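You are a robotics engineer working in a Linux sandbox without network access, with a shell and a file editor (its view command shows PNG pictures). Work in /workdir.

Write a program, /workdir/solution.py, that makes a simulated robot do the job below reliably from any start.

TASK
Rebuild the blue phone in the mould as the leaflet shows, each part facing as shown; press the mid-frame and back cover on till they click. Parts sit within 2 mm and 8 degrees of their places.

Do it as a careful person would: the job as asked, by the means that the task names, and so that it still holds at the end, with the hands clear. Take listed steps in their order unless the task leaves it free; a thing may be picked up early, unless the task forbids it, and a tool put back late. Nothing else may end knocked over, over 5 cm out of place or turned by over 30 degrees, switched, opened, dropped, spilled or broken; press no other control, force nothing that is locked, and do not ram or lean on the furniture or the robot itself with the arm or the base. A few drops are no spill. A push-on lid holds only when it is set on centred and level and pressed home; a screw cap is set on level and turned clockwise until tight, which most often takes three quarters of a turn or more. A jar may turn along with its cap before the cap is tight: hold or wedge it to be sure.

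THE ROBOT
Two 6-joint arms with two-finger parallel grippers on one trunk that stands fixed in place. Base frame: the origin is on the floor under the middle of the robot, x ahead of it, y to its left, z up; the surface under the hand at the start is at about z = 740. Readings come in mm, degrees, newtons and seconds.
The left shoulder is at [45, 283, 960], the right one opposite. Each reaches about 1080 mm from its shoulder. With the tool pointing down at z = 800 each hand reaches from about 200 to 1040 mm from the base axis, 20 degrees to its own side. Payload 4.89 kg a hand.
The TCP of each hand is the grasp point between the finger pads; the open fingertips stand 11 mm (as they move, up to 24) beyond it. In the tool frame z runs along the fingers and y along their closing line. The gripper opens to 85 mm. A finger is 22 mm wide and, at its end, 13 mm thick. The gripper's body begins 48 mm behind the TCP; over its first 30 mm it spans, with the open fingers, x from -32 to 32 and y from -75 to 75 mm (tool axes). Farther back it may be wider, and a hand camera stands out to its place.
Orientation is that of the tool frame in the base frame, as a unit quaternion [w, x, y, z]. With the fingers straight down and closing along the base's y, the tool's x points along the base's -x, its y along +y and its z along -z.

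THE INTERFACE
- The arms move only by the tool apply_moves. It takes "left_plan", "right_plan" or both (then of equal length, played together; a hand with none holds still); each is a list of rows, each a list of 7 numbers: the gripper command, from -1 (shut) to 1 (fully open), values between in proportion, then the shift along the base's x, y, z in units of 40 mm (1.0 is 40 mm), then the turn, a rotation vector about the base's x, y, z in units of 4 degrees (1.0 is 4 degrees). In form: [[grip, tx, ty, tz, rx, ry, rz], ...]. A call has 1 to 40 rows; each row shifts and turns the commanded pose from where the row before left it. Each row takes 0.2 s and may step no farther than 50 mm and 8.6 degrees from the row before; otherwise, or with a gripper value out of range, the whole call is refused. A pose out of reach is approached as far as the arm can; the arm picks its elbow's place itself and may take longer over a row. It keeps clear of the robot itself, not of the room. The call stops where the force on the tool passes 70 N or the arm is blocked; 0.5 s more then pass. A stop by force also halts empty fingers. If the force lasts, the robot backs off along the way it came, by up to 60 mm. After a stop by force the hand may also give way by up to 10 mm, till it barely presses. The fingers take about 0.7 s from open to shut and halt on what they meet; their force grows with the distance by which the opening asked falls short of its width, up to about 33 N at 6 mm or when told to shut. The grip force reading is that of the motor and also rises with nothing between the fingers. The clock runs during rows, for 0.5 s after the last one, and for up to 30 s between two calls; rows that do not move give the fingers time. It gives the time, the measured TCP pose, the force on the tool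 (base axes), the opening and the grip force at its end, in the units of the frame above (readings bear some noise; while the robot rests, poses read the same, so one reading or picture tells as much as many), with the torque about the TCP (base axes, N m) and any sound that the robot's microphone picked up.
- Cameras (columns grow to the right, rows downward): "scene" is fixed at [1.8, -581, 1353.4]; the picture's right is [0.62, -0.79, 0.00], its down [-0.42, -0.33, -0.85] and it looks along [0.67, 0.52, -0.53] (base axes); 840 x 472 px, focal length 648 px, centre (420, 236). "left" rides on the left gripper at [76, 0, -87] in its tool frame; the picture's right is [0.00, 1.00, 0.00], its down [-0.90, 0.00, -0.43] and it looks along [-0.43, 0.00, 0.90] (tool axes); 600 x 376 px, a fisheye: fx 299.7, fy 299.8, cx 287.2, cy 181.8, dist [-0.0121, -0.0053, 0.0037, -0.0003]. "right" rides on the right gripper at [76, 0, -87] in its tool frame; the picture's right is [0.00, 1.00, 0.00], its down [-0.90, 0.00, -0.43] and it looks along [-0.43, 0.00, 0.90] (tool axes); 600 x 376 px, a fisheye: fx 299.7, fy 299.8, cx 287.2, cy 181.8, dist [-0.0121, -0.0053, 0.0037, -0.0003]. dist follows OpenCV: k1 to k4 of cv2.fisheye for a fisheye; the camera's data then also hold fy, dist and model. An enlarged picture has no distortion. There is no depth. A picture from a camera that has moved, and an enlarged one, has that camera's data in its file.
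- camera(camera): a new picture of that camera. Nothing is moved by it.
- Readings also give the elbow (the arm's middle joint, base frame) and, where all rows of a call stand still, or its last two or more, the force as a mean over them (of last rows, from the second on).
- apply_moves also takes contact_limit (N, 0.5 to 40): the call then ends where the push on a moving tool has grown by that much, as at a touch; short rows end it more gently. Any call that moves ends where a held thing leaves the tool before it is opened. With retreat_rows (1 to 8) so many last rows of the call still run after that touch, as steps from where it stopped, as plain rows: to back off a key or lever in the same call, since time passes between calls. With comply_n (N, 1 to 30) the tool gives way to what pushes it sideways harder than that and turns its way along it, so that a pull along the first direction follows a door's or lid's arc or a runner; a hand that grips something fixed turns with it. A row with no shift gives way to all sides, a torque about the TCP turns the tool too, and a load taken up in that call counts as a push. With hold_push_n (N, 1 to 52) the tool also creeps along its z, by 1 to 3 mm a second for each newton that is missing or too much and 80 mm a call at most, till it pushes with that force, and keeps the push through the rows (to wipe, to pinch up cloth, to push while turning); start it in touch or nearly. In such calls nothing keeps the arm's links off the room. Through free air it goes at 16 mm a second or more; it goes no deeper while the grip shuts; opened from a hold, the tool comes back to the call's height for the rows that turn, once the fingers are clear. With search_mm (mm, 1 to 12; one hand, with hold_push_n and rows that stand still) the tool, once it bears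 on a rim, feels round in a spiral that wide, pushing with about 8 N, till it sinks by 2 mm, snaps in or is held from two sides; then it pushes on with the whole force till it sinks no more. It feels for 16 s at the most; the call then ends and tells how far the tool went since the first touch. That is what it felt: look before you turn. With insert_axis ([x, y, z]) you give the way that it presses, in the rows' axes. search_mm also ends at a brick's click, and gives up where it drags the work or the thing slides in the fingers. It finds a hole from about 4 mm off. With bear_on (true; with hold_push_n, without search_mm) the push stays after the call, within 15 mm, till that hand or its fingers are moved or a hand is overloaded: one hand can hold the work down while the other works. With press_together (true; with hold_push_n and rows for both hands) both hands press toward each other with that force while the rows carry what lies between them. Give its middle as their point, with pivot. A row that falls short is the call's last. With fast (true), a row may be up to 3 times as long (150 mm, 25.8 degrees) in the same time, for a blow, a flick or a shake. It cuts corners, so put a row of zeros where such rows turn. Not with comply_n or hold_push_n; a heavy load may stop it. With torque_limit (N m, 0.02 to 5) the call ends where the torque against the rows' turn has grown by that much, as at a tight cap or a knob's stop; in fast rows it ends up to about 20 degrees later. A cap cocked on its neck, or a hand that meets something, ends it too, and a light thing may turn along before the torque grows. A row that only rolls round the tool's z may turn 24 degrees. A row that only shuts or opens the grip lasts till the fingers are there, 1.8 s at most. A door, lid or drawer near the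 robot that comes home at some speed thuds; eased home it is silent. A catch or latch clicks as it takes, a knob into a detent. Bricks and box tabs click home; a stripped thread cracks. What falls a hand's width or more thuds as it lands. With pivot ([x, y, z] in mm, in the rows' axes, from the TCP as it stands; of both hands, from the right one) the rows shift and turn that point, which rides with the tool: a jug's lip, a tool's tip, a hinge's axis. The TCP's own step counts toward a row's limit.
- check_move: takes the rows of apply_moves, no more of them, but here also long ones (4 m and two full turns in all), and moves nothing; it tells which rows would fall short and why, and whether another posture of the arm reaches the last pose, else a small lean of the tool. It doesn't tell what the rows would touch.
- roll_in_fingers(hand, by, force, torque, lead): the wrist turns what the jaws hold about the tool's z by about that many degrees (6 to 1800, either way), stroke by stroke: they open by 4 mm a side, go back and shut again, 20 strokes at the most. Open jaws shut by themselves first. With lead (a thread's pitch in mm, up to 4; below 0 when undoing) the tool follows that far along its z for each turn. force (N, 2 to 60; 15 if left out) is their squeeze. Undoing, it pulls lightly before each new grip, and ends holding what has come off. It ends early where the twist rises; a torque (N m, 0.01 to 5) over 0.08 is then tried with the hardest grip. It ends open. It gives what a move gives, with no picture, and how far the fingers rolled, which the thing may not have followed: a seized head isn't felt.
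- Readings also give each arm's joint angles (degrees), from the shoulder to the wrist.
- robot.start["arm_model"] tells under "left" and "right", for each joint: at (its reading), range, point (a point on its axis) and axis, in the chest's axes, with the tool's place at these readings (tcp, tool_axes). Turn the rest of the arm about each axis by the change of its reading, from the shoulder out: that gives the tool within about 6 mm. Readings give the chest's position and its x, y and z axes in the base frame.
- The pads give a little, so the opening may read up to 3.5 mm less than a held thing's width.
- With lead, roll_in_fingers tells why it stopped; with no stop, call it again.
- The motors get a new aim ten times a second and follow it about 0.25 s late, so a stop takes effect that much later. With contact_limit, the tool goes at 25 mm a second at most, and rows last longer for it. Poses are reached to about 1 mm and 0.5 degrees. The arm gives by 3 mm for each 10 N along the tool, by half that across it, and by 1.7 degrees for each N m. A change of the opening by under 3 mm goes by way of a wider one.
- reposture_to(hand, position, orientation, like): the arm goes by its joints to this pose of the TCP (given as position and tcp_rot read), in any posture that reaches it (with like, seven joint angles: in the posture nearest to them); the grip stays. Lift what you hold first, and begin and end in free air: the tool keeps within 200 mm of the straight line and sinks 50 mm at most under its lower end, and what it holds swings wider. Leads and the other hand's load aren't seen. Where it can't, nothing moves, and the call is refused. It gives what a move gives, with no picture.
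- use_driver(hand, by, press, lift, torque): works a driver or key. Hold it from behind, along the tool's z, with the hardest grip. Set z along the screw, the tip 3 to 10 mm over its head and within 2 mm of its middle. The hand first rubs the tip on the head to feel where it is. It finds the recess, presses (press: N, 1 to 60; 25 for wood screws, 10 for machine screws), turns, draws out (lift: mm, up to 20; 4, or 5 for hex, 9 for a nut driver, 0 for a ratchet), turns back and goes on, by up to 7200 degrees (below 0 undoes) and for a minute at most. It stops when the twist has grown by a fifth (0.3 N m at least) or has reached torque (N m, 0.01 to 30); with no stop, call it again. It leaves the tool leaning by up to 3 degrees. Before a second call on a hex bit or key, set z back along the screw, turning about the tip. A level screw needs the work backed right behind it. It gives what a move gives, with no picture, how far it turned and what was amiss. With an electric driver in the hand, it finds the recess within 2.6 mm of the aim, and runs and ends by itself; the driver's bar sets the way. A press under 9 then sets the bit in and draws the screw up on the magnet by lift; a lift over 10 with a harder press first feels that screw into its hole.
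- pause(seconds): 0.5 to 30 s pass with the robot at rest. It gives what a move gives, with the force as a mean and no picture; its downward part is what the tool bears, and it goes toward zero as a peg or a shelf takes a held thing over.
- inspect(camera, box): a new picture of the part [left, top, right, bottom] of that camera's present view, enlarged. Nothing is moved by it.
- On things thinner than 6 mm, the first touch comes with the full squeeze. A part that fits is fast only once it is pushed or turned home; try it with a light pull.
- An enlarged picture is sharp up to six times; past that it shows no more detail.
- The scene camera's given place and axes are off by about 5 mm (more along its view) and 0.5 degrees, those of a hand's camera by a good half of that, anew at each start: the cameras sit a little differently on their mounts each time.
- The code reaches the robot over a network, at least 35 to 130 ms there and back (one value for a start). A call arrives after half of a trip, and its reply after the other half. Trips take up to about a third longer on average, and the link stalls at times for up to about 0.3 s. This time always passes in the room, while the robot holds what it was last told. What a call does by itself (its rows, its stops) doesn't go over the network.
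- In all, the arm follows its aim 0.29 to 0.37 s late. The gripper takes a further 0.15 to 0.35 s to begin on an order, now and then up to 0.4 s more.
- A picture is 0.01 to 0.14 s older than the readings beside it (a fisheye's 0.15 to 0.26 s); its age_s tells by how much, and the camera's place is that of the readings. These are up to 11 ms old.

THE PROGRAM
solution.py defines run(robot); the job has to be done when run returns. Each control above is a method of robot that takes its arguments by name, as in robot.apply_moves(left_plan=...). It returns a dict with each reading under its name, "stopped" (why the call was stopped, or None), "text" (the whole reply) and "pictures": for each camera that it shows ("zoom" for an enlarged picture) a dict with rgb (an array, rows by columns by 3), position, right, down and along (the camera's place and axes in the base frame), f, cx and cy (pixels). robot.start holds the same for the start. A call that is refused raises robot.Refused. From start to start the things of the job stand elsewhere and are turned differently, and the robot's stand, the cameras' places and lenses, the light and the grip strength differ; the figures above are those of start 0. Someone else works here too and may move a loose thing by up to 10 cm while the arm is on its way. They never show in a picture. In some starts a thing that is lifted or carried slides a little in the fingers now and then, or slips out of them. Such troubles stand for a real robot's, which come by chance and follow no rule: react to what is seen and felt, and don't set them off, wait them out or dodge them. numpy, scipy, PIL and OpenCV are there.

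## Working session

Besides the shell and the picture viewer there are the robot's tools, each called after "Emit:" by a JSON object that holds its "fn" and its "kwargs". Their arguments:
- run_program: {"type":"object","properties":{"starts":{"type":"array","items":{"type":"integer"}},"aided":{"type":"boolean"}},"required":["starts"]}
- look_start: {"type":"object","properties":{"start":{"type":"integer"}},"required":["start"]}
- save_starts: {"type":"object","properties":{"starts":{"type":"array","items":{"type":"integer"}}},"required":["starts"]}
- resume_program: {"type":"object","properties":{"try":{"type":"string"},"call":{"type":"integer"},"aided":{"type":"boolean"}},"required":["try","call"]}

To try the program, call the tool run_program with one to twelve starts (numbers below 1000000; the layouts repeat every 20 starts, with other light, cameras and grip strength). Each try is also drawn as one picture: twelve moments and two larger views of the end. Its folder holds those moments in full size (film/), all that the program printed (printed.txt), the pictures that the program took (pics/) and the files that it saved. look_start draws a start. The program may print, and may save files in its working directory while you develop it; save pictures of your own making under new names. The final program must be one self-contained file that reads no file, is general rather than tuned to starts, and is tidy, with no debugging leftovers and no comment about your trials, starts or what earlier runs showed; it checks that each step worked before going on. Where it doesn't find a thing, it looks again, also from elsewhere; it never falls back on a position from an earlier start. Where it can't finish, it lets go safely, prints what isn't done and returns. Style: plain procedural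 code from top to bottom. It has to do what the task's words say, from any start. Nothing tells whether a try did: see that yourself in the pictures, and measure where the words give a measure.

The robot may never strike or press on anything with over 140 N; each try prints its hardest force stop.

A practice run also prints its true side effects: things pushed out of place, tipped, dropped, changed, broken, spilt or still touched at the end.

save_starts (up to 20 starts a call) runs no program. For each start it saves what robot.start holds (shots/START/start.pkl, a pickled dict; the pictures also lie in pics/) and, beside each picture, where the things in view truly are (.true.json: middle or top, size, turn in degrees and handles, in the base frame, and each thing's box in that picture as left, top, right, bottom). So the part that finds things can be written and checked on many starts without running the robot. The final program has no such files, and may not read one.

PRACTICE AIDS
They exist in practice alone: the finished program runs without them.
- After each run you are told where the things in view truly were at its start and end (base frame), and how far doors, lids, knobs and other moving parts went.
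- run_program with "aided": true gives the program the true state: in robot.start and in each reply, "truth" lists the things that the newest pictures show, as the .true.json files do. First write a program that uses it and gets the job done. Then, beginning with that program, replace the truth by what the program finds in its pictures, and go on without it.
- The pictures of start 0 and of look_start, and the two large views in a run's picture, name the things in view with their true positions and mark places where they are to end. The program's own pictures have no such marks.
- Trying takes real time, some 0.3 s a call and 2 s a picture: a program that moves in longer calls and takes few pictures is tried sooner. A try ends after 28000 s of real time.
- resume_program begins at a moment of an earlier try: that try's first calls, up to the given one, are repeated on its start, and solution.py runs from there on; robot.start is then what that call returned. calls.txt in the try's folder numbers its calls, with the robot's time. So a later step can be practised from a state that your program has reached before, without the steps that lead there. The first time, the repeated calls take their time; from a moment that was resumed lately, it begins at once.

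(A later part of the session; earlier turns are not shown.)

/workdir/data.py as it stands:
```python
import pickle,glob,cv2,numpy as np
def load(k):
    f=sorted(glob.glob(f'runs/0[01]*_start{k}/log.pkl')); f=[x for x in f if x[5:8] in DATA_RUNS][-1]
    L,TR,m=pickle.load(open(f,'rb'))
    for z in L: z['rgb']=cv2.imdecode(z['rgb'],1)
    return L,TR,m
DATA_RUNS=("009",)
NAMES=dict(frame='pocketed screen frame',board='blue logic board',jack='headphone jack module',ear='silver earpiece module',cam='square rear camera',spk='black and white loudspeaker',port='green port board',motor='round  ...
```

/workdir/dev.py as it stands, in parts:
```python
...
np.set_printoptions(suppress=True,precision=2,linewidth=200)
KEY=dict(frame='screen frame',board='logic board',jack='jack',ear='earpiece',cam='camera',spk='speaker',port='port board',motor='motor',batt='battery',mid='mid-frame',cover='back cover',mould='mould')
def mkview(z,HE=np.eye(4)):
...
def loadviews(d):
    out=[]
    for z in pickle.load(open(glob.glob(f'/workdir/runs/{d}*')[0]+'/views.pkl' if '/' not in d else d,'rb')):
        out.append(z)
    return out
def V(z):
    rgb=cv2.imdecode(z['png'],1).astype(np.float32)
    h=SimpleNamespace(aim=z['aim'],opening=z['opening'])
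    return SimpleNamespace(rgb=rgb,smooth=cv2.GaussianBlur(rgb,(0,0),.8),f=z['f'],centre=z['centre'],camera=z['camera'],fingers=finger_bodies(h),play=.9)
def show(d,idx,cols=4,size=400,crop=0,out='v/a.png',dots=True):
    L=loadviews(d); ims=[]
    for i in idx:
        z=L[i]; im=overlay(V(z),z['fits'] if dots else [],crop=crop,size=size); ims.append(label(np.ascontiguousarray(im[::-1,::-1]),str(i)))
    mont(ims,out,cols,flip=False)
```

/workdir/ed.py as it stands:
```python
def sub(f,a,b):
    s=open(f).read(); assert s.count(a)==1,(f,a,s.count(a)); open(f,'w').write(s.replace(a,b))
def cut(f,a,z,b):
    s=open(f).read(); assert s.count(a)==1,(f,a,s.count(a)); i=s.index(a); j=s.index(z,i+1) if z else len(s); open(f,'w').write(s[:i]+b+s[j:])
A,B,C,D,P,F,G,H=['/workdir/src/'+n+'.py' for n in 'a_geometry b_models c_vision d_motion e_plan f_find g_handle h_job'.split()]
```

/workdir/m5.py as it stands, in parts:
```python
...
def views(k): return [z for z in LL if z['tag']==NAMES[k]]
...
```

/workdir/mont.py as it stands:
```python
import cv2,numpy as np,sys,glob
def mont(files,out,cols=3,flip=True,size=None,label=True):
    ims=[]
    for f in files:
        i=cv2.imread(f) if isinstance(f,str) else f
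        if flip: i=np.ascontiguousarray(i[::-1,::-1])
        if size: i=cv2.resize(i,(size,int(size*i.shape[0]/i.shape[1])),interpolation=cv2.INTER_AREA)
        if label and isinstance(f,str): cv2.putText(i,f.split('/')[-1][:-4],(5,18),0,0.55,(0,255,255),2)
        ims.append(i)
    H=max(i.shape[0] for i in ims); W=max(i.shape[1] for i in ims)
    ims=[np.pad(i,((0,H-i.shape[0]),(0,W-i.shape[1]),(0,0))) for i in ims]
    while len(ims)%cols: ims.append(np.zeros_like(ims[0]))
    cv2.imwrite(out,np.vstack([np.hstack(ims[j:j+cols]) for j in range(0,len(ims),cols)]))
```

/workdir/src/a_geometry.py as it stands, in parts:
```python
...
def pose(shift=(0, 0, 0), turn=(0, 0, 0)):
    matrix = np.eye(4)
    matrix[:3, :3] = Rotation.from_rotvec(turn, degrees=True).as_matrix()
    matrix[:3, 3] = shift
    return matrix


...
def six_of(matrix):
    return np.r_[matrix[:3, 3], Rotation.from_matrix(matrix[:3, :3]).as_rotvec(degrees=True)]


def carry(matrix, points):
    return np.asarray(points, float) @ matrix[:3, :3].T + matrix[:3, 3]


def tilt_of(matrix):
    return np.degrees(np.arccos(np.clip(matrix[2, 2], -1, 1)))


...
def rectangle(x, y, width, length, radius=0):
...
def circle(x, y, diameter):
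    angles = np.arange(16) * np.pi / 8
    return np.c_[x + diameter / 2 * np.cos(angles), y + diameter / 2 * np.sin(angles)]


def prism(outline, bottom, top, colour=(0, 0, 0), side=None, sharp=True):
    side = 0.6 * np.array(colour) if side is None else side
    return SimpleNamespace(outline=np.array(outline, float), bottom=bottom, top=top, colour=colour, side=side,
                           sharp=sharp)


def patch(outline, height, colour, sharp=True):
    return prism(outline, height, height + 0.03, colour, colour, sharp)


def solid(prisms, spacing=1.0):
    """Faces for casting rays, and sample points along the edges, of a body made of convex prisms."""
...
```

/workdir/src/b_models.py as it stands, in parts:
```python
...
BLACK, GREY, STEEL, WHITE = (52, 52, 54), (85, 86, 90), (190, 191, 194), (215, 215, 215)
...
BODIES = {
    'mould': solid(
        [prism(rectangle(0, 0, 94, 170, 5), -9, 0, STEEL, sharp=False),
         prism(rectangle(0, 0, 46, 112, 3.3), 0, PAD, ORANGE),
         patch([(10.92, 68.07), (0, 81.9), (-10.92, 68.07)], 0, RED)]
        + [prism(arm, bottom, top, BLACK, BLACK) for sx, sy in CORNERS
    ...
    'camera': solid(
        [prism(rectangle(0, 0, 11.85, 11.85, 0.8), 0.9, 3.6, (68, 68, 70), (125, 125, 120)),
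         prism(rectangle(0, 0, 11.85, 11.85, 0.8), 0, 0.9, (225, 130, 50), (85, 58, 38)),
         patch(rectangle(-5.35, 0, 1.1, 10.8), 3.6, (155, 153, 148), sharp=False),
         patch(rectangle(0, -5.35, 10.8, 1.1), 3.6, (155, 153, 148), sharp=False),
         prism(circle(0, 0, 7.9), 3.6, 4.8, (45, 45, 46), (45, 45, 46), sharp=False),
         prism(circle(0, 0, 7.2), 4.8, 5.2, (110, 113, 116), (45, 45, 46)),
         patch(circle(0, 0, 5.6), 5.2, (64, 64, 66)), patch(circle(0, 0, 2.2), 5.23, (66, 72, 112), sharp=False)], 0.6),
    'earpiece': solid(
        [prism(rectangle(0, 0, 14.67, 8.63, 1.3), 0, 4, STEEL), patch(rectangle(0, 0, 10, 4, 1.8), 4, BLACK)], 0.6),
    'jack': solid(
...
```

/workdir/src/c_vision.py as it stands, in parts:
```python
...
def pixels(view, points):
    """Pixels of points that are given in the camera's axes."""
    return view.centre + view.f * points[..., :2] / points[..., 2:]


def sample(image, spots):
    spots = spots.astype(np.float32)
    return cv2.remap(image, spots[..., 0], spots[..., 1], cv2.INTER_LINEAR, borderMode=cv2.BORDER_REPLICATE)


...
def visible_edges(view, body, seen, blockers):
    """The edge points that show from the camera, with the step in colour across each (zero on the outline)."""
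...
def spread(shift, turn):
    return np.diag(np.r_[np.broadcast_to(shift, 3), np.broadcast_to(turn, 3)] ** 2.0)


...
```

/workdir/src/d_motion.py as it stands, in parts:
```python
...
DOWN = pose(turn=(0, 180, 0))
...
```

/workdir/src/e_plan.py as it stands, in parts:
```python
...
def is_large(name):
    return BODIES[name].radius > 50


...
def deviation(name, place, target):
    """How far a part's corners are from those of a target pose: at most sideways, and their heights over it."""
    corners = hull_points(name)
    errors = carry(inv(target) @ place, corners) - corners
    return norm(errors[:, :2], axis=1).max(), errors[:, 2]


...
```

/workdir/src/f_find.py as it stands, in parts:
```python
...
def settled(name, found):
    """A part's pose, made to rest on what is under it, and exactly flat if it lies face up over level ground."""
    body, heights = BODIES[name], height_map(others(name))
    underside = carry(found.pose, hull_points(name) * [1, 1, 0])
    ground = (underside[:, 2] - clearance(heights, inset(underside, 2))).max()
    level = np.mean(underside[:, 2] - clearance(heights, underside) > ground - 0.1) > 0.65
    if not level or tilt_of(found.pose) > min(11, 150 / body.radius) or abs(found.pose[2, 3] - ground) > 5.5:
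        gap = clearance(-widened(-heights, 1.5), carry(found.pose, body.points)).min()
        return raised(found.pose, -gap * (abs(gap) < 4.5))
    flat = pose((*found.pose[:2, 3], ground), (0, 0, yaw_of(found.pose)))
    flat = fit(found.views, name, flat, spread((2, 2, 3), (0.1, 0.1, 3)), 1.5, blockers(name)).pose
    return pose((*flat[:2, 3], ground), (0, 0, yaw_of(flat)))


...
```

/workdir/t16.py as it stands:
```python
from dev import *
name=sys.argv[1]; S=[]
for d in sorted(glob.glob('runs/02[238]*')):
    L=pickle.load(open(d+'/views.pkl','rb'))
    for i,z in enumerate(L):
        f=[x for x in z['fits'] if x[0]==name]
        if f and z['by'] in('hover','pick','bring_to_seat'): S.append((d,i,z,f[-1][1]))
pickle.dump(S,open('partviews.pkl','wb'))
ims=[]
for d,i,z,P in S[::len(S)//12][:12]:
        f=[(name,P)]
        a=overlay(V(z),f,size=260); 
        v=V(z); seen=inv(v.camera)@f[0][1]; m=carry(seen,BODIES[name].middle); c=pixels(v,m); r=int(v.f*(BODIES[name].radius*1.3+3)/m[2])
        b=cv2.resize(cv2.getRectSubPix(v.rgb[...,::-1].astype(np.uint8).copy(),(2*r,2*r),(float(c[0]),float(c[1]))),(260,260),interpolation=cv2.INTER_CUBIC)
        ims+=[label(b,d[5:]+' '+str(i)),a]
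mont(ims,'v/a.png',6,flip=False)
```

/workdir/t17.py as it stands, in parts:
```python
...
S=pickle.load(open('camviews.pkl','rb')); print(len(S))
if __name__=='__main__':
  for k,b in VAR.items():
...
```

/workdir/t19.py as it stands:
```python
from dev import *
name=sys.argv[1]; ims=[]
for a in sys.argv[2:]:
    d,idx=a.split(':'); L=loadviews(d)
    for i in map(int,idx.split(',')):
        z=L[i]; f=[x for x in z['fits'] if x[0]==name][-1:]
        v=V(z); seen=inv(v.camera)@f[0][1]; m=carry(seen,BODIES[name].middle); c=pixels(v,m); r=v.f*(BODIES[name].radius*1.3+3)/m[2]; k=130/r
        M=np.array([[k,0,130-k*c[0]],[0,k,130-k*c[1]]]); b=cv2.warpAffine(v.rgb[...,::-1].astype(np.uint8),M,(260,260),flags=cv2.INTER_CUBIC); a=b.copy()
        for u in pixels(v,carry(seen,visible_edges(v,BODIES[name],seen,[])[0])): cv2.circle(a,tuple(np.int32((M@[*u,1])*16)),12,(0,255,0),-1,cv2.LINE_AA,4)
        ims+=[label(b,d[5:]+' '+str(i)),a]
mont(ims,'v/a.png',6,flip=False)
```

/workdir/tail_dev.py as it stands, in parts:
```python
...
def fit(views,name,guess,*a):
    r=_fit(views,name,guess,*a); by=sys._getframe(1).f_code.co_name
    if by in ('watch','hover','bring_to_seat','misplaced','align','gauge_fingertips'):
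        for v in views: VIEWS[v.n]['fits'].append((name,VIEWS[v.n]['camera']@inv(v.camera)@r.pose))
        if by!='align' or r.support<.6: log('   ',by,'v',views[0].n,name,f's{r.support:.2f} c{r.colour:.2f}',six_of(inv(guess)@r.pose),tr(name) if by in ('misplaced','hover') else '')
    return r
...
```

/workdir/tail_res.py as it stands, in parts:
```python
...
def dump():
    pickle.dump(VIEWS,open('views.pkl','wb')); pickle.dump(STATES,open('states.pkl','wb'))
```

```bash
cd /workdir; cat > t20.py <<'E'
from dev import *
import os
if not os.path.exists('allviews.pkl'):
    S={}
    for d in sorted(glob.glob('runs/02[2389]*')):
        L=pickle.load(open(d+'/views.pkl','rb'))
        for i,z in enumerate(L):
            if z['by'] in('hover','pick') and z['fits']:
                n,P=z['fits'][-1]
                if z['opening']>5 and tilt_of(P)<3: S.setdefault(n,[]).append(({k:z[k] for k in('png','aim','opening','f','centre','camera','by')},P))
    pickle.dump(S,open('allviews.pkl','wb'))
S=pickle.load(open('allviews.pkl','rb'))
def score(name,b):
    BODIES[name]=b; R=[]
    for z,P in S[name][:60]:
        f=fit([V(z)],name,P,spread((1.5,1.5,.05),(.3,.3,3)),1.2); R.append((f.support,f.colour))
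    R=np.array(R); R=R[R[:,0]>.4]; return len(R),R.mean(0).round(3)
def cam(b0,b1,t,l):
    return solid([prism(rectangle(0, 0, 11.85, 11.85, 0.8), b1, t, (68, 68, 70), (125, 125, 120)),
         prism(rectangle(0, 0, 11.85, 11.85, 0.8), b0, b1, (225, 130, 50), (85, 58, 38)),
         patch(rectangle(-5.35, 0, 1.1, 10.8), t, (155, 153, 148), sharp=False),
         patch(rectangle(0, -5.35, 10.8, 1.1), t, (155, 153, 148), sharp=False),
         prism(circle(0, 0, 7.9), t, l-.4, (45, 45, 46), (45, 45, 46), sharp=False),
         prism(circle(0, 0, 7.2), l-.4, l, (110, 113, 116), (45, 45, 46)),
         patch(circle(0, 0, 5.6), l, (64, 64, 66)), patch(circle(0, 0, 2.2), l+.03, (66, 72, 112), sharp=False)], 0.6)
if __name__=='__main__':
  for a in [(0,.9,3.6,5.2),(0,.9,4.1,5.7),(0,.9,3.6,5.7),(0,.9,3.9,5.7),(0,.9,3.9,5.4),(0,.7,3.9,5.7),(0,1.1,4.1,5.7),(0,.9,4.1,6)]: print(a,score('camera',cam(*a)))
  for h in (4.4,4,3.7,3.4,3.1): print('ear',h,score('earpiece',solid([prism(rectangle(0, 0, 14.67, 8.63, 1.3), 0, h, STEEL), patch(rectangle(0, 0, 10, 4, 1.8), h, BLACK)], 0.6)))
E
time python t20.py; python t16.py earpiece
```

```text
(0, 0.9, 3.6, 5.2) (58, array([0.8 , 0.42]))
(0, 0.9, 4.1, 5.7) (58, array([0.83, 0.45]))
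(0, 0.9, 3.6, 5.7) (58, array([0.74, 0.47]))
(0, 0.9, 3.9, 5.7) (58, array([0.82, 0.46]))
(0, 0.9, 3.9, 5.4) (58, array([0.83, 0.44]))
(0, 0.7, 3.9, 5.7) (58, array([0.77, 0.44]))
(0, 1.1, 4.1, 5.7) (58, array([0.88, 0.45]))
(0, 0.9, 4.1, 6) (58, array([0.76, 0.45]))
ear 4.4 (58, array([0.71, 0.7 ]))
ear 4 (58, array([0.75, 0.71]))
ear 3.7 (58, array([0.78, 0.72]))
ear 3.4 (58, array([0.77, 0.73]))
ear 3.1 (58, array([0.74, 0.73]))
real	0m31.049s
user	0m48.493s
sys	0m1.371s
```

View /workdir/v/a.png

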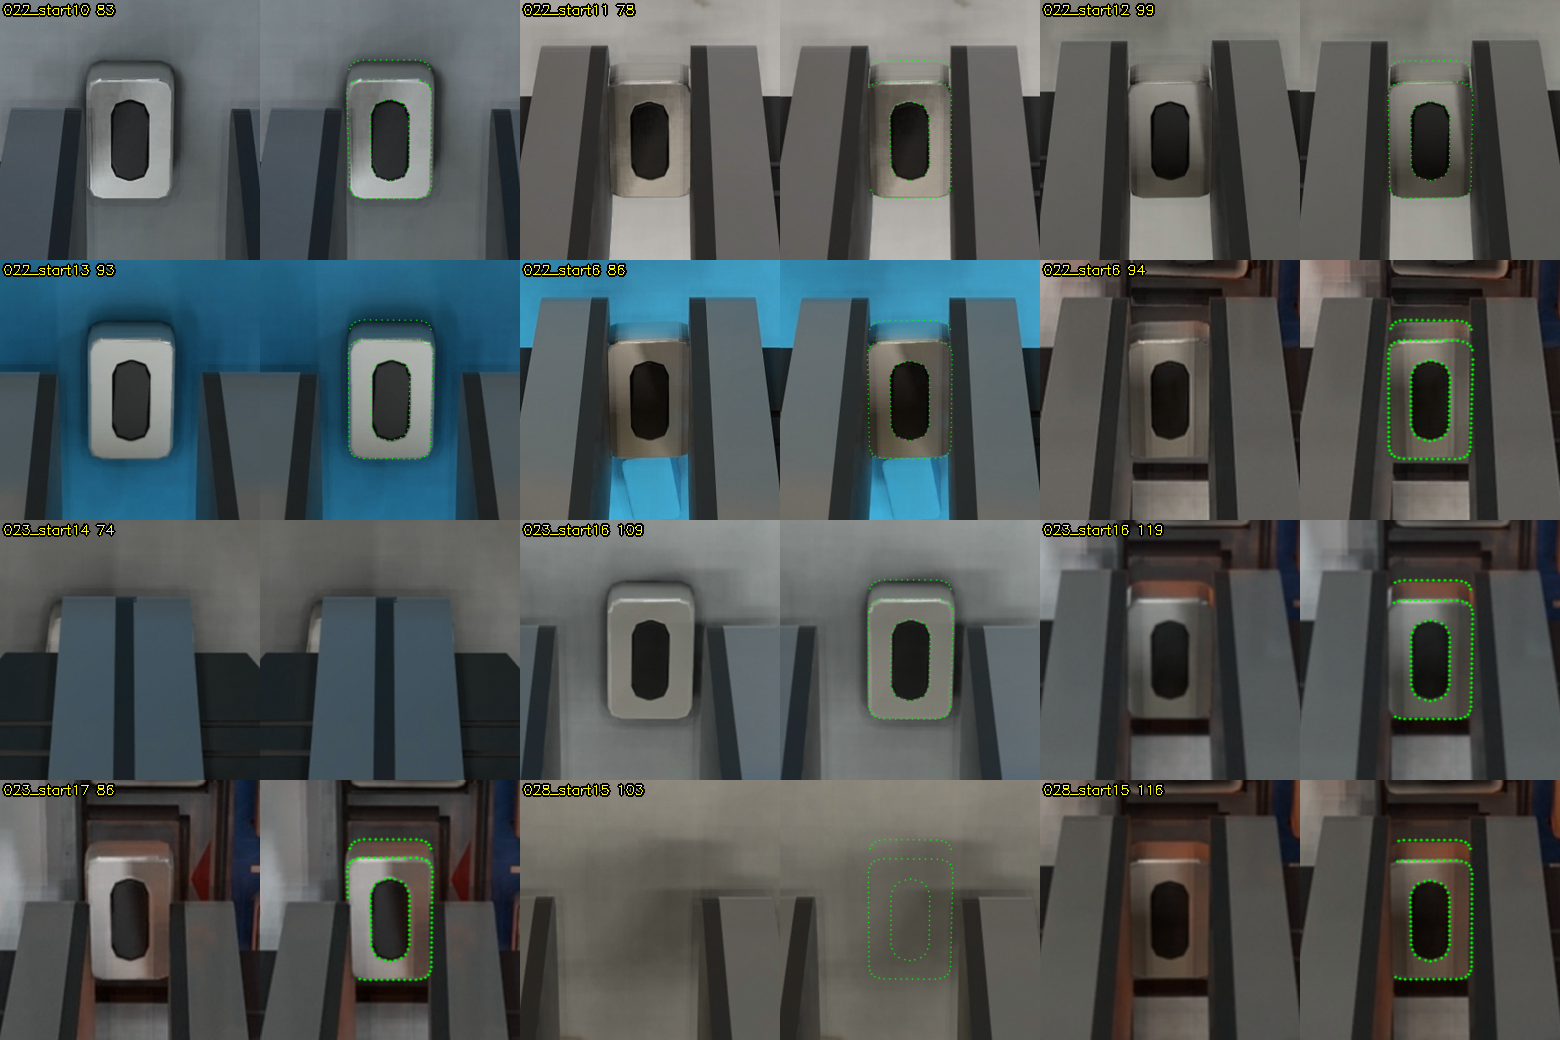

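```bash
cd /workdir; python - <<'E'
from t20 import *
for a in [(0,1.2,4.1,5.7),(0,1.35,4.1,5.7),(0,1.2,4.25,5.7),(0,1.2,4.0,5.6)]: print(a,score('camera',cam(*a)))
E
sed -n '/^\[32[6-9]\] ====/,/^\[36[0-9]\] lay/p' runs/029_start25/log.txt | cut -c1-190 | head -50; echo; sed -n '/^\[2[0-9][0-9]\] ==== move_part earpiece/,+9p' runs/029_start23/log.txt | cut -c1-220 | head -12
```

```text
(0, 1.2, 4.1, 5.7) (58, array([0.89, 0.45]))
(0, 1.35, 4.1, 5.7) (58, array([0.88, 0.45]))
(0, 1.2, 4.25, 5.7) (58, array([0.87, 0.44]))
(0, 1.2, 4.0, 5.6) (58, array([0.88, 0.46]))
[326] ==== move_part port board True clock 773.7
[326]       dev off_seat port board side 198.27 h -15.40..-15.40 [ 109.08  134.92  -15.4    -0.     -0.   -160.03]
[326] choose_grasp right port board ('width 20.6 pitch 0.0 slide -3.0 rise 0.0 bite 3.7 length 13.6 grounded 1.0 cramp 0.0 leaflet 0.0 flush 1.0 cost 5.5', 'direct', 'wrist -1 lean 0')
[328] touch short 0.0
[330] touch short 0.0
[331]    stop touch g stopped in row 12 (right hand): the force on the tool changed by as much as was asked; the commanded pose now  [0.2, 0.4, 1.1]
[331] touch short 2.3
[331] approach True
[333]     watch v 124 port board s0.53 c0.47 [-0.48 -0.49 -0.    0.45 -0.09 -0.86] 
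[335]     watch v 125 port board s0.56 c0.48 [-0.05  0.1   0.    0.55 -0.1  -0.08] 
[335] pick port board (np.True_, array([-2.66, -0.56, -0.  ,  0.93,  0.63, 89.05])) 17.60000000000008 20.7 10.4
[337]     watch v 126 port board s0.70 c0.44 [0.01 1.4  0.01 0.63 0.06 0.89] 
[337]     bring_to_seat v 126 screen frame s0.92 c0.39 [-1.04  1.84  0.97 -0.02  0.16  0.33] 
[338] bring_to_seat port board False False True height 31.8
[340]    stop touch g stopped in row 11 (right hand): the force on the tool changed by as much as was asked; the commanded pose now  [0.7, 0.0, 1.1]
[340] touch short 4.5
[340] lay_down port board [-117.24   79.42   19.11] True
[347]   recognise v 127 port board s0.90 c0.80 [619.26 163.88 745.33] yaw -179.4 tilt 0.3 ([619.0, 164.0, 745.0], -179.0, 0)
[347] find port board [619.2  163.82 744.87] yaw -179.4 tilt 0.0 ([619.0, 164.0, 745.0], -179.0, 0) cpu 242
[347] ==== move_part port board True clock 819.5
[347]       dev off_seat port board side 185.23 h -15.40..-15.40 [-117.    127.14  -15.4     0.      0.    -89.59]
[347] choose_grasp left port board ('width 16.2 pitch 0.0 slide 0.0 rise 0.0 bite 3.7 length 19.0 grounded 1.0 cramp 0.0 leaflet 0.0 flush 1.0 cost 3.1', 'direct', 'wrist 13 lean 0')
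[349] touch short 0.0
[351] touch short 0.0
[352]    stop touch g stopped in row 11 (left hand): the force on the tool changed by as much as was asked; the commanded pose now l [0.5, 0.7, 0.1]
[352] touch short 1.6
[352] approach True
[354]     watch v 130 port board s0.65 c0.60 [-0.44  0.24  0.    0.04  0.4  -0.05] 
[356]     watch v 131 port board s0.66 c0.55 [ 0.02  0.01  0.    0.03  0.16 -0.06] 
[356] pick port board (np.True_, array([  0.42,  -0.24,   0.01,  -0.87,   0.1 , 179.89])) 13.200000000000017 16.5 10.6
[358]     watch v 132 port board s0.57 c0.47 [ 0.63 -0.01  0.   -0.23 -0.09 -1.11] 
[358]     bring_to_seat v 132 screen frame s0.39 c0.09 [-0.42  0.21  0.79 -0.03 -0.04 -0.07] 
[359] bring_to_seat port board False False True height 31.9
[361]    stop touch g stopped in row 11 (left hand): the force on the tool changed by as much as was asked; the commanded pose now l [-1.1, -0.5, 0.5]
[361] touch short 2.8
[361] lay_down port board [-114.79   79.78   17.51] True

[231] ==== move_part earpiece True clock 592.0
[232]       dev off_seat earpiece side 311.31 h -24.67..-24.29 [-305.46  -59.22  -24.47   -2.49    0.04   -1.67]
[232] choose_grasp right earpiece None
[232] choose_drag right earpiece None
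[236]   recognise v 92 earpiece s0.86 c0.91 [ 652.15 -305.44  740.01] yaw 88.9 tilt 0.4 ([652.0, -306.0, 742.0], 88.0, 0)
[236] find earpiece [ 652.16 -305.44  742.01] yaw 89.0 tilt 0.0 ([652.0, -306.0, 742.0], 88.0, 0) cpu 208
[236] ==== move_part earpiece True clock 607.8
[236]       dev off_seat earpiece side 311.59 h -18.40..-18.40 [-305.8   -59.09  -18.4     0.      0.     -1.4 ]
[236] choose_grasp right earpiece ('width 8.6 pitch 0.0 slide 0.0 rise 0.0 bite 4.0 length 13.1 grounded 1.0 cramp 0.0 leaflet 0.0 flush 1.0 cost 5.6', 'direct', 'wrist -90 lean 0')
[238] touch short 0.0
```

```bash
cd /workdir; sed -n '/^\[36[0-9]\] pick speaker/,/^\[42[0-9]\] find/p' runs/029_start23/log.txt | grep -v off_seat | cut -c1-220 | head -50; echo; sed -n '/==== move_part back cover True/,$p' runs/029_start21/log.txt | grep -v -E "watch|bring_to_seat v"| cut -c1-200 | head -32
```

```text
[367] pick speaker (np.True_, array([   3.13,   -0.06,    0.  ,    0.53,   -0.05, -179.  ])) 12.86000000000007 16.3 18.0
[368]    stop take_to bring_to_seat stopped in row 20 (right hand): the held thing left the tool; the commanded pose is now the measured one [0.6, -0.4, 0.1]
[368] bring_to_seat speaker False True False height 11.4
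[374]   recognise v 147 speaker s0.79 c0.94 [535.64   9.1  762.23] yaw 59.9 tilt 0.4 ([537.0, 11.0, 761.0], 59.0, 0)
[374] find speaker [535.68   8.96 760.66] yaw 59.9 tilt 0.0 ([537.0, 11.0, 761.0], 59.0, 0) cpu 240
[374] ==== move_part speaker True clock 855.1
[374] choose_grasp right speaker ('width 14.6 pitch 0.0 slide 3.3 rise 1.5 bite 2.9 length 13.2 grounded 1.0 cramp 0.0 leaflet 0.0 flush 0.0 cost 14.2', 'INDIRECT', 'wrist -61 lean 0')
[374] choose_drag right speaker ('cost 16.8', array([-15.55,  -9.07,   0.  ]), array([0.  , 0.  , 2.23]))
[376] touch short 0.0
[378] touch short 0.0
[379]    stop touch g stopped in row 11 (right hand): the force on the tool changed by as much as was asked; the commanded pose now  [-0.7, -0.9, 1.0]
[379] touch short 3.7
[379] approach True
[384] pick speaker None 19.6400000000001 20.1 0.0
[388]   recognise v 150 speaker s0.91 c0.95 [538.75  12.4  758.75] yaw -118.0 tilt 1.0 ([538.0, 12.0, 761.0], 61.0, 0)
[388] find speaker [538.71  12.05 760.66] yaw -118.1 tilt 0.0 ([538.0, 12.0, 761.0], 61.0, 0) cpu 250
[392]     misplaced v 152 screen frame s0.85 c0.74 [-0.61  0.05  0.55  0.04 -0.28 -0.09] ([540.0, 0.0, 759.0], -90.0, 0)
[392]       dev misplaced screen frame side 0.67 h 0.38..0.72 [-0.44  0.46  0.55  0.04 -0.28 -0.02]
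[392] misplaced []
[392] ==== move_part speaker True clock 898.7
[392] choose_grasp right speaker ('width 14.6 pitch 0.0 slide -3.3 rise 1.5 bite 2.9 length 13.2 grounded 1.0 cramp 0.0 leaflet 0.0 flush 0.0 cost 14.6', 'INDIRECT', 'wrist 121 lean 0')
[392] choose_drag right speaker ('cost 16.8', array([ -8.93, -15.63,   0.  ]), array([0.  , 0.  , 2.23]))
[394] touch short 0.0
[396] touch short 0.0
[397]    stop touch g stopped in row 11 (right hand): the force on the tool changed by as much as was asked; the commanded pose now  [-0.1, -0.3, 0.7]
[397] touch short 3.5
[397] approach True
[399]    stop pick g stopped in row 3 (right hand): the held thing left the tool; the commanded pose is now the measured one [-0.6, -1.3, 1.5]
[402] pick speaker None 19.640000000000043 19.7 0.1
[406]   recognise v 155 speaker s0.93 c0.95 [537.55  10.79 759.55] yaw -117.5 tilt 0.4 ([538.0, 11.0, 761.0], 62.0, 0)
[406] find speaker [537.45  10.75 760.66] yaw -117.5 tilt 0.0 ([538.0, 11.0, 761.0], 62.0, 0) cpu 259
[410]     misplaced v 157 screen frame s0.85 c0.77 [ 0.73 -0.43  0.6   0.02 -0.16  0.09] ([540.0, 0.0, 759.0], -90.0, 0)
[410]       dev misplaced screen frame side 0.37 h 0.50..0.70 [ 0.29  0.02  0.6   0.02 -0.16  0.07]
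[410] misplaced []
[410] ==== move_part speaker True clock 941.3
[410] choose_grasp right speaker ('width 15.9 pitch -15.0 slide -3.3 rise 4.5 bite 3.3 length 12.8 grounded 1.0 cramp 0.8 leaflet 0.0 flush 0.0 cost 14.6', 'INDIRECT', 'wrist 32 lean 15')
[410] choose_drag right speaker ('cost 17.0', array([ -8.93, -15.63,   0.  ]), array([0.  , 0.  , 2.23]))
[412] touch short 0.0
[414] touch short 0.0
[415] touch short 0.0
[415] approach True
[417]     watch v 160 speaker s0.59 c0.67 [ 0.28  0.   -0.   -0.06 -0.32 -0.03] 
[418] pick speaker (False, array([ -3.83,  -0.11,  -0.39,  23.49,  -0.02, 178.43])) 12.860000000000127 16.4 15.0
[420]    stop touch g stopped in row 11 (right hand): the force on the tool changed by as much as was asked; the commanded pose now  [0.3, -0.7, 0.4]
[420] touch short 4.4
[420] lay_down speaker [  -2.21 -120.15   18.02] True
[426]   recognise v 161 speaker s0.92 c0.93 [418.     5.64 741.91] yaw -89.7 tilt 1.0 ([418.0, 6.0, 742.0], 90.0, 0)
[426] find speaker [418.03   5.69 742.23] yaw -89.8 tilt 0.0 ([418.0, 6.0, 742.0], 90.0, 0) cpu 272

[447] ==== move_part back cover True clock 946.1
[447] choose_grasp left back cover ('width 58.4 pitch 0.0 slide 0.0 rise 2.2 bite 6.2 length 19.0 grounded 0.0 cramp 0.0 leaflet 0.0 flush 0.0 cost 6.2', 'direct', 'wrist 89 lean 7')
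[449] touch short 0.0
[451] touch short 0.0
[452] touch short 0.0
[452] approach True
[456] pick back cover (True, array([ -1.01,   0.14,  -2.9 ,   0.51,  -0.12, -90.54])) 55.400000000000205 59.7 12.5
[458]       dev bring_to_seat back cover side 2.08 h 8.41..11.63 [-0.18 -1.88 10.02  1.02 -1.09 -0.02]
[460]       dev bring_to_seat back cover side 2.78 h -0.54..2.72 [ 0.12  2.25  1.09 -1.36 -0.42  0.49]
[461]    stop bring_to_seat g stopped in row 5 (left hand): the force on the tool changed by as much as was asked; the commanded pose now li [0.5, 0.1, 1.2]
[462]       dev bring_to_seat back cover side 0.81 h -1.53..2.59 [-0.35 -0.65  0.53 -1.58 -0.82 -0.08]
[464]       dev bring_to_seat back cover side 0.48 h -1.95..2.23 [ 0.12  0.07  0.14 -1.75 -0.53 -0.2 ]
[464] bring_to_seat back cover True True True height 3.6
[470]     misplaced v 180 back cover s0.71 c0.75 [-0.16  2.25  2.85 -3.15 -0.31  0.04] ([493.0, 100.0, 766.0], -90.0, 3)
[470]       dev misplaced back cover side 2.83 h -0.60..6.28 [-0.16  2.25  2.85 -3.15 -0.31  0.04]
[470] misplaced ['back cover']
[474]     misplaced v 182 back cover s0.80 c0.58 [ 0.18  2.24  2.85 -3.14  0.54  0.2 ] ([493.0, 100.0, 766.0], -90.0, 3)
[474]       dev misplaced back cover side 2.92 h -0.71..6.40 [ 0.18  2.24  2.85 -3.14  0.54  0.2 ]
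[474] misplaced ['back cover']
[474] ==== move_part back cover True clock 988.3
[474] choose_grasp left back cover ('width 58.4 pitch 0.0 slide 0.0 rise 2.2 bite 6.2 length 18.0 grounded 0.0 cramp 0.0 leaflet 0.0 flush 0.0 cost 5.5', 'direct', 'wrist 23 lean 3')
[476] touch short 0.0
[478] touch short 0.0
[479] touch short 0.0
[479] approach True
[483] pick back cover (True, array([ -0.97,  -0.08,  -2.38,  -0.8 ,  -2.12, -90.54])) 55.40000000000005 59.4 12.6
[485]       dev bring_to_seat back cover side 1.61 h 7.98..8.18 [ 1.01  0.94  8.08 -0.07  0.06  0.19]
[487]       dev bring_to_seat back cover side 4.15 h -1.13..3.15 [-0.07 -3.82  1.01 -1.82  0.47  0.5 ]
[488]    stop bring_to_seat g stopped in row 5 (left hand): the force on the tool changed by as much as was asked; the commanded pose now li [0.7, -0.2, 1.6]
[489]       dev bring_to_seat back cover side 4.80 h -4.04..2.43 [-0.08  4.27 -0.8  -2.85 -0.52 -0.07]
[490]    stop bring_to_seat g stopped in row 6 (left hand): the force on the tool changed by as much as was asked; the commanded pose now li [-0.3, -0.7, -0.5]
[491]       dev bring_to_seat back cover side 0.32 h -0.43..0.96 [ 0.16 -0.07  0.26 -0.58  0.18 -0.12]
```

```bash
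cd /workdir; sed -n '/==== move_part back cover True/,$p' runs/029_start21/log.txt | grep -E "watch|bring_to_seat v"| cut -c1-120 | head -24; python -c "
from dev import *
show('029_start21',[175,176,177,178,179,187,188,189],4,400)
"
```

```text
[454]     watch v 174 back cover s0.65 c0.49 [ 0.01 -0.81 -0.26  0.44  0.25 -0.55] 
[456]     watch v 175 back cover s0.71 c0.47 [-0.02 -0.04  0.03 -0.03  0.05  0.02] 
[458]     watch v 176 back cover s0.68 c0.35 [ 0.11 -1.74  0.56  1.03 -1.02 -0.03] 
[458]     bring_to_seat v 176 mould s0.76 c0.64 [-0.02  0.38 -0.94  0.02  0.   -0.01] 
[460]     watch v 177 back cover s0.72 c0.40 [ 0.05 -0.03  0.09 -1.52 -0.4  -0.01] 
[460]     bring_to_seat v 177 mould s0.94 c0.69 [-0.13 -1.76 -1.77 -0.17 -0.01 -0.51] 
[462]     watch v 178 back cover s0.69 c0.39 [ 0.11 -0.87  0.43 -1.67 -0.61 -0.08] 
[462]     bring_to_seat v 178 mould s0.94 c0.74 [-0.21 -1.07 -1.01 -0.41 -0.04 -0.39] 
[464]     watch v 179 back cover s0.63 c0.41 [-0.04  0.19 -0.09 -0.05  0.03  0.08] 
[464]     bring_to_seat v 179 mould s0.87 c0.75 [-0.59 -1.25 -0.88  0.15 -0.03 -0.19] 
[481]     watch v 185 back cover s0.71 c0.39 [-0.12 -0.81  0.12  0.72 -1.58 -0.48] 
[483]     watch v 186 back cover s0.68 c0.36 [ 0.04 -0.29  0.09  0.11 -0.27 -0.09] 
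[485]     watch v 187 back cover s0.69 c0.39 [-0.01  0.1  -0.04 -0.06  0.07  0.05] 
[485]     bring_to_seat v 187 mould s0.85 c0.81 [-0.89 -0.87  0.16 -0.01  0.01 -0.12] 
[487]     watch v 188 back cover s0.74 c0.38 [-0.01  0.92 -0.24 -1.57  0.46  0.05] 
[487]     bring_to_seat v 188 mould s0.86 c0.46 [-0.93  3.71 -1.03  0.19 -0.02 -0.53] 
[489]     watch v 189 back cover s0.71 c0.42 [ 0.02 -0.35  0.1  -2.95 -0.25  0.04] 
[489]     bring_to_seat v 189 mould s0.88 c0.74 [ 0.41 -1.04 -0.65 -0.2  -0.02 -0.39] 
[491]     watch v 190 back cover s0.73 c0.33 [-0.04  0.01 -0.08 -0.28  0.18  0.03] 
[491]     bring_to_seat v 190 mould s0.92 c0.59 [-0.89 -1.51 -0.38 -0.    0.07 -0.56] 
```

View /workdir/v/a.png

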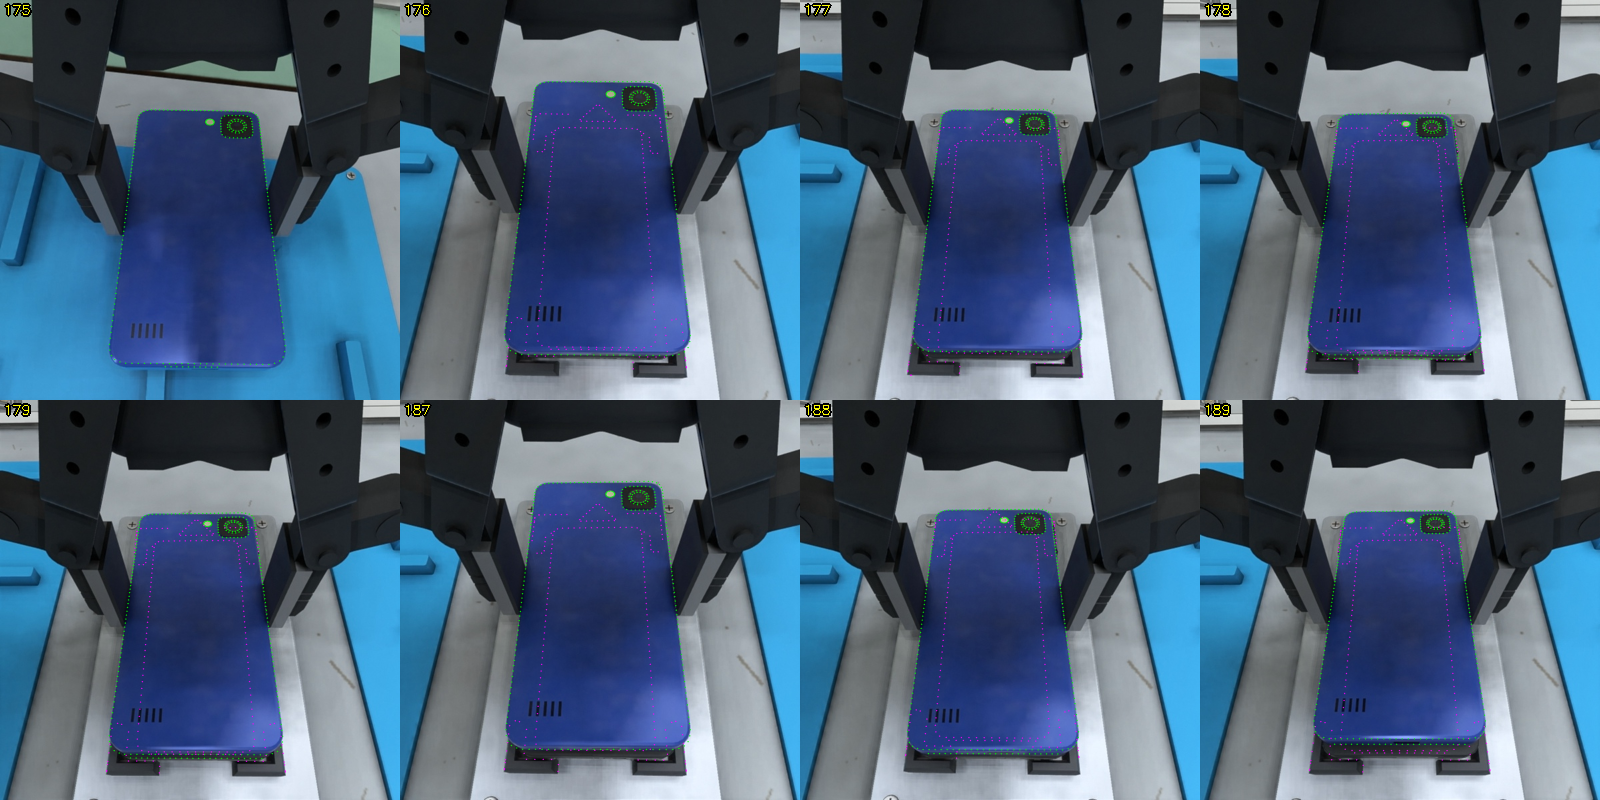

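```bash
cd /workdir; cat > t21.py <<'E'
from dev import *
ims=[]; acc=[]
for d in sorted(glob.glob('runs/02[389]*')):
    L=pickle.load(open(d+'/views.pkl','rb'))
    for i,z in enumerate(L):
        if z['by']=='hover' and z['opening']>5 and norm(z['point']-carry(z['parts']['back cover'],BODIES['back cover'].middle))<1:
            v=V(z); f=fit([v],'back cover',z['parts']['back cover'],spread(2,2),3)
            if f.support<.7: continue
            g=np.dstack([*np.meshgrid(np.arange(-32,32,.1),np.arange(-62,-30,.1)),np.full((320,640),8.4)])
            im=sample(v.rgb,pixels(v,carry(inv(v.camera)@f.pose,g))); acc.append(im)
print(len(acc))
im=np.median(acc,0); g=im.sum(2)
print('cols',[(round(-32+.1*i,1)) for i in np.nonzero(np.diff((g[110:160].mean(0)<.6*np.median(g[110:160])).astype(int)))[0]])
c=g[110:160].mean(0)[60:300].argmin()+60
print('rows',[(round(-62+.1*i,1)) for i in np.nonzero(np.diff((g[:,c]<.6*np.median(g[110:160])).astype(int)))[0]])
mont([x[::-1,:,::-1].astype(np.uint8) for x in [im]+acc[:3]],'v/b.png',2,flip=False)
E
python t21.py; python t19.py "port board" 029_start25:124,125,126,130,131,132; python - <<'E'
import cv2,numpy as np
a=cv2.imread('/workdir/v/a.png'); b=cv2.imread('/workdir/v/b.png'); b=cv2.resize(b,(a.shape[1]//2*2,b.shape[0]*a.shape[1]//b.shape[1]))[:b.shape[0]*a.shape[1]//b.shape[1]//2]; cv2.imwrite('/workdir/v/a.png',np.vstack([a[:,:b.shape[1]],b]))
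E
```

```text
14
cols [np.float64(-15.0), np.float64(-14.5), np.float64(-12.7), np.float64(-12.0)]
rows [np.float64(-50.8), np.float64(-46.6)]
```

View /workdir/v/a.png

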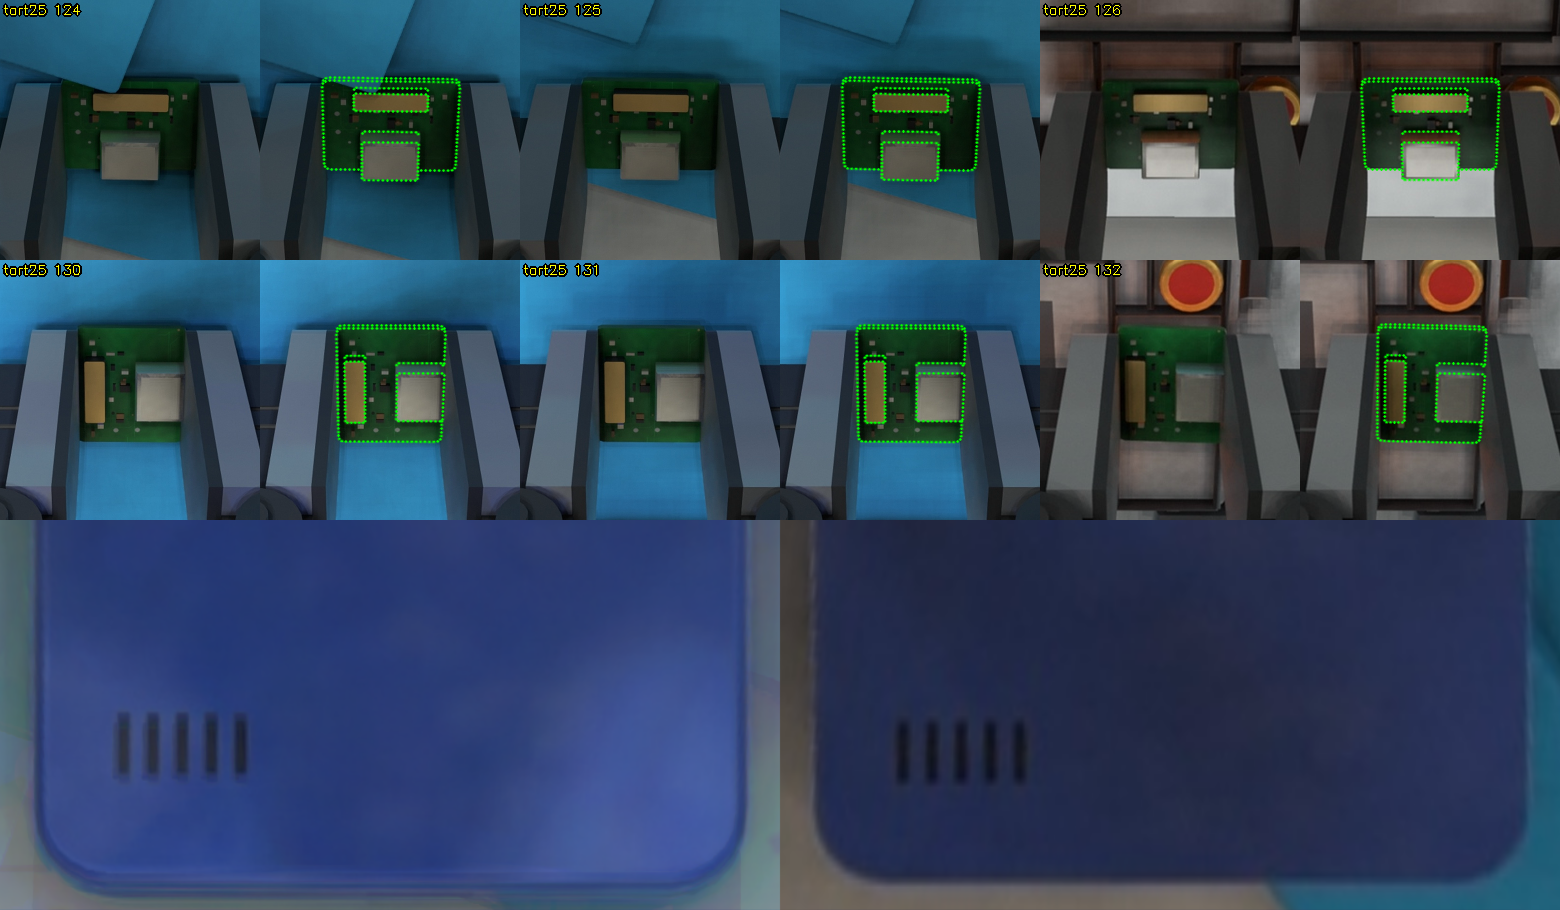

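```bash
cd /workdir; python - <<'E'
from ed import *
sub(B,"0.9, 3.6, (68, 68, 70)","1.2, 4.1, (68, 68, 70)")
sub(B,"0, 0.9, (225, 130, 50)","0, 1.2, (225, 130, 50)")
sub(B,"10.8), 3.6, (155","10.8), 4.1, (155")
sub(B,"1.1), 3.6, (155","1.1), 4.1, (155")
sub(B,"7.9), 3.6, 4.8,","7.9), 4.1, 5.3,")
sub(B,"7.2), 4.8, 5.2,","7.2), 5.3, 5.7,")
sub(B,"5.6), 5.2, (64","5.6), 5.7, (64")
sub(B,"2.2), 5.23, (66","2.2), 5.73, (66")
sub(B,"[prism(rectangle(0, 0, 14.67, 8.63, 1.3), 0, 4, STEEL), patch(rectangle(0, 0, 10, 4, 1.8), 4, BLACK)], 0.6),","[prism(rectangle(0, 0, 14.67, 8.63, 1.3), 0, 3.5, STEEL), patch(rectangle(0, 0, 10, 4, 1.8), 3.5, BLACK)], 0.6),")
sub(F,"abs(found.pose[2, 3] - ground) > 5.5:","not -8 < found.pose[2, 3] - ground < 5.5:")
E
cat > t22.py <<'E'
from dev import *
import os
if not os.path.exists('seqs.pkl'):
    S={}
    for d in sorted(glob.glob('runs/02[2389]*')):
        L=pickle.load(open(d+'/views.pkl','rb')); cur=None
        for i,z in enumerate(L):
            if z['by'] in('pick','bring_to_seat') and z['fits']:
                n=z['fits'][0][0]
                if cur is None: cur=[]; S.setdefault(n,[]).append((d,i,cur))
                if is_large(n): cur.append(z)
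            else: cur=None
    pickle.dump({k:v for k,v in S.items() if is_large(k)},open('seqs.pkl','wb'))
S=pickle.load(open('seqs.pkl','rb'))
base=BODIES['back cover'].prisms
slots=[patch(rectangle(-21.9+2.42*k,-48.65,1,5.3),8.4,(25,28,45)) for k in range(5)]
def test(name,shares):
    J=[];worst=[]
    for d,i,seq in S[name]:
        hold=inv(seq[0]['aim'])@seq[0]['fits'][0][1]; H=[]
        for z in seq:
            f=max((fit([V(z)],name,z['aim']@hold,spread(3,6),5*s) for s in shares),key=merit); hold=inv(z['aim'])@f.pose; H.append(hold)
        for k,(a,b) in enumerate(zip(H,H[1:])):
            J.append(deviation(name,a,b)[0]); worst.append((round(J[-1],1),d[5:],i+k+1))
    print(name,shares,len(J),np.percentile(J,[50,80,90,95]).round(2),sorted(worst)[-6:])
if __name__=='__main__':
    test('back cover',(1,)); test('back cover',(.3,1))
    BODIES['back cover']=solid(base+slots,2)
    test('back cover',(1,)); test('back cover',(.3,1))
    test('mid-frame',(1,));test('screen frame',(1,))
E
time python t22.py
```

```text
back cover (1,) 98 [0.25 0.96 1.55 1.91] [(np.float64(1.9), '022_start12', 183), (np.float64(1.9), '029_start21', 176), (np.float64(2.1), '022_start9', 141), (np.float64(2.1), '028_start16', 179), (np.float64(2.3), '029_start20', 175), (np.float64(2.8), '022_start11', 145)]
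back cover (0.3, 1) 98 [0.16 0.83 0.92 1.22] [(np.float64(1.2), '029_start21', 177), (np.float64(1.3), '028_start16', 180), (np.float64(1.5), '029_start20', 176), (np.float64(1.7), '022_start11', 146), (np.float64(2.1), '028_start16', 179), (np.float64(2.3), '029_start20', 175)]
back cover (1,) 98 [0.15 0.79 1.09 1.31] [(np.float64(1.3), '029_start21', 176), (np.float64(1.3), '029_start21', 177), (np.float64(1.5), '022_start11', 145), (np.float64(1.5), '022_start12', 183), (np.float64(2.0), '022_start9', 141), (np.float64(2.1), '028_start16', 179)]
back cover (0.3, 1) 98 [0.11 0.46 0.77 0.8 ] [(np.float64(0.8), '028_start16', 179), (np.float64(0.8), '029_start20', 174), (np.float64(0.8), '029_start23', 203), (np.float64(0.9), '029_start23', 204), (np.float64(1.0), '029_start20', 175), (np.float64(1.5), '022_start11', 145)]
mid-frame (1,) 89 [0.05 0.09 0.16 0.31] [(np.float64(0.3), '022_start13', 180), (np.float64(0.3), '029_start20', 166), (np.float64(0.3), '029_start21', 161), (np.float64(0.4), '029_start20', 167), (np.float64(0.5), '029_start21', 162), (np.float64(0.6), '022_start12', 175)]
screen frame (1,) 109 [0.03 0.05 0.06 0.08] [(np.float64(0.1), '023_start18', 56), (np.float64(0.1), '028_start16', 66), (np.float64(0.1), '029_start20', 66), (np.float64(0.1), '029_start23', 67), (np.float64(0.1), '029_start23', 68), (np.float64(0.1), '029_start23', 69)]
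real	0m59.302s
user	1m43.891s
sys	0m2.063s
```

```bash
cd /workdir; cat > t23.py <<'E'
from t22 import *
col=(55,68,160); feats=base[1:]
V1={'sameside':[prism(rectangle(0,0,58.4,119.6,5),0,8.4,col,col)],
'bevel':[prism(rectangle(0,0,58.4,119.6,5),0,7.8,col,col),prism(rectangle(0,0,57,118.2,4.5),7.8,8.4,col,col,sharp=False)],
'bevel120':[prism(rectangle(0,0,58.4,120.4,5),0,7.8,col,col),prism(rectangle(0,0,57,119,4.5),7.8,8.4,col,col,sharp=False)],
'sameside120':[prism(rectangle(0,0,58.4,120.4,5),0,8.4,col,col)],
}
for k,v in V1.items():
    BODIES['back cover']=solid(v+feats+slots,2); print(k); test('back cover',(.3,1))
    R=[]
    for d,i,seq in S['back cover']:
        z=seq[0]; f=fit([V(z)],'back cover',z['fits'][0][1],spread(3,6),2); R.append((f.support,f.colour,*six_of(DOWN@inv(z['aim'])@f.pose)[2:3]))
    print(np.median(R,0))
E
time python t23.py 2>&1 | sed 's/np.float64//g'; python -c "
from dev import *
L=loadviews('029_start21'); ims=[]
for i in (175,178):
    z=L[i]; v=V(z); P=z['fits'][0][1]
    for y in (-58,58):
        c=pixels(v,carry(inv(v.camera)@P,(20,y,8.4))); k=5; M=np.array([[k,0,250-k*c[0]],[0,k,150-k*c[1]]]); b=cv2.warpAffine(v.rgb[...,::-1].astype(np.uint8),M,(500,300),flags=cv2.INTER_CUBIC)
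        seen=inv(v.camera)@P
        for u in pixels(v,carry(seen,visible_edges(v,BODIES['back cover'],seen,[])[0])): cv2.circle(b,tuple(np.int32((M@[*u,1])*16)),20,(0,255,0),-1,cv2.LINE_AA,4)
        ims.append(b)
mont(ims,'v/a.png',2,flip=False)
"
```

```text
sameside
back cover (0.3, 1) 98 [0.24 0.82 1.05 1.26] [((1.3), '022_start11', 144), ((1.3), '022_start11', 145), ((1.7), '023_start17', 149), ((1.9), '022_start11', 146), ((1.9), '023_start14', 165), ((2.1), '029_start20', 177)]
[  0.71   0.36 -21.9 ]
bevel
back cover (0.3, 1) 98 [0.16 0.58 0.84 0.96] [((1.0), '022_start10', 184), ((1.0), '029_start20', 175), ((1.0), '029_start23', 204), ((1.1), '022_start12', 185), ((1.1), '029_start23', 203), ((1.7), '022_start11', 145)]
[  0.72   0.36 -21.48]
bevel120
back cover (0.3, 1) 98 [0.1  0.44 0.76 0.97] [((1.0), '029_start21', 190), ((1.0), '029_start23', 204), ((1.1), '028_start16', 180), ((1.1), '029_start23', 203), ((1.3), '029_start21', 189), ((2.0), '023_start14', 162)]
[  0.72   0.35 -21.56]
sameside120
back cover (0.3, 1) 98 [0.13 0.34 0.87 1.12] [((1.1), '022_start12', 185), ((1.1), '029_start23', 203), ((1.3), '022_start11', 145), ((2.0), '023_start14', 162), ((2.0), '029_start21', 190), ((2.3), '029_start21', 189)]
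[  0.69   0.35 -22.04]
real	0m53.677s
user	1m40.520s
sys	0m2.113s
```

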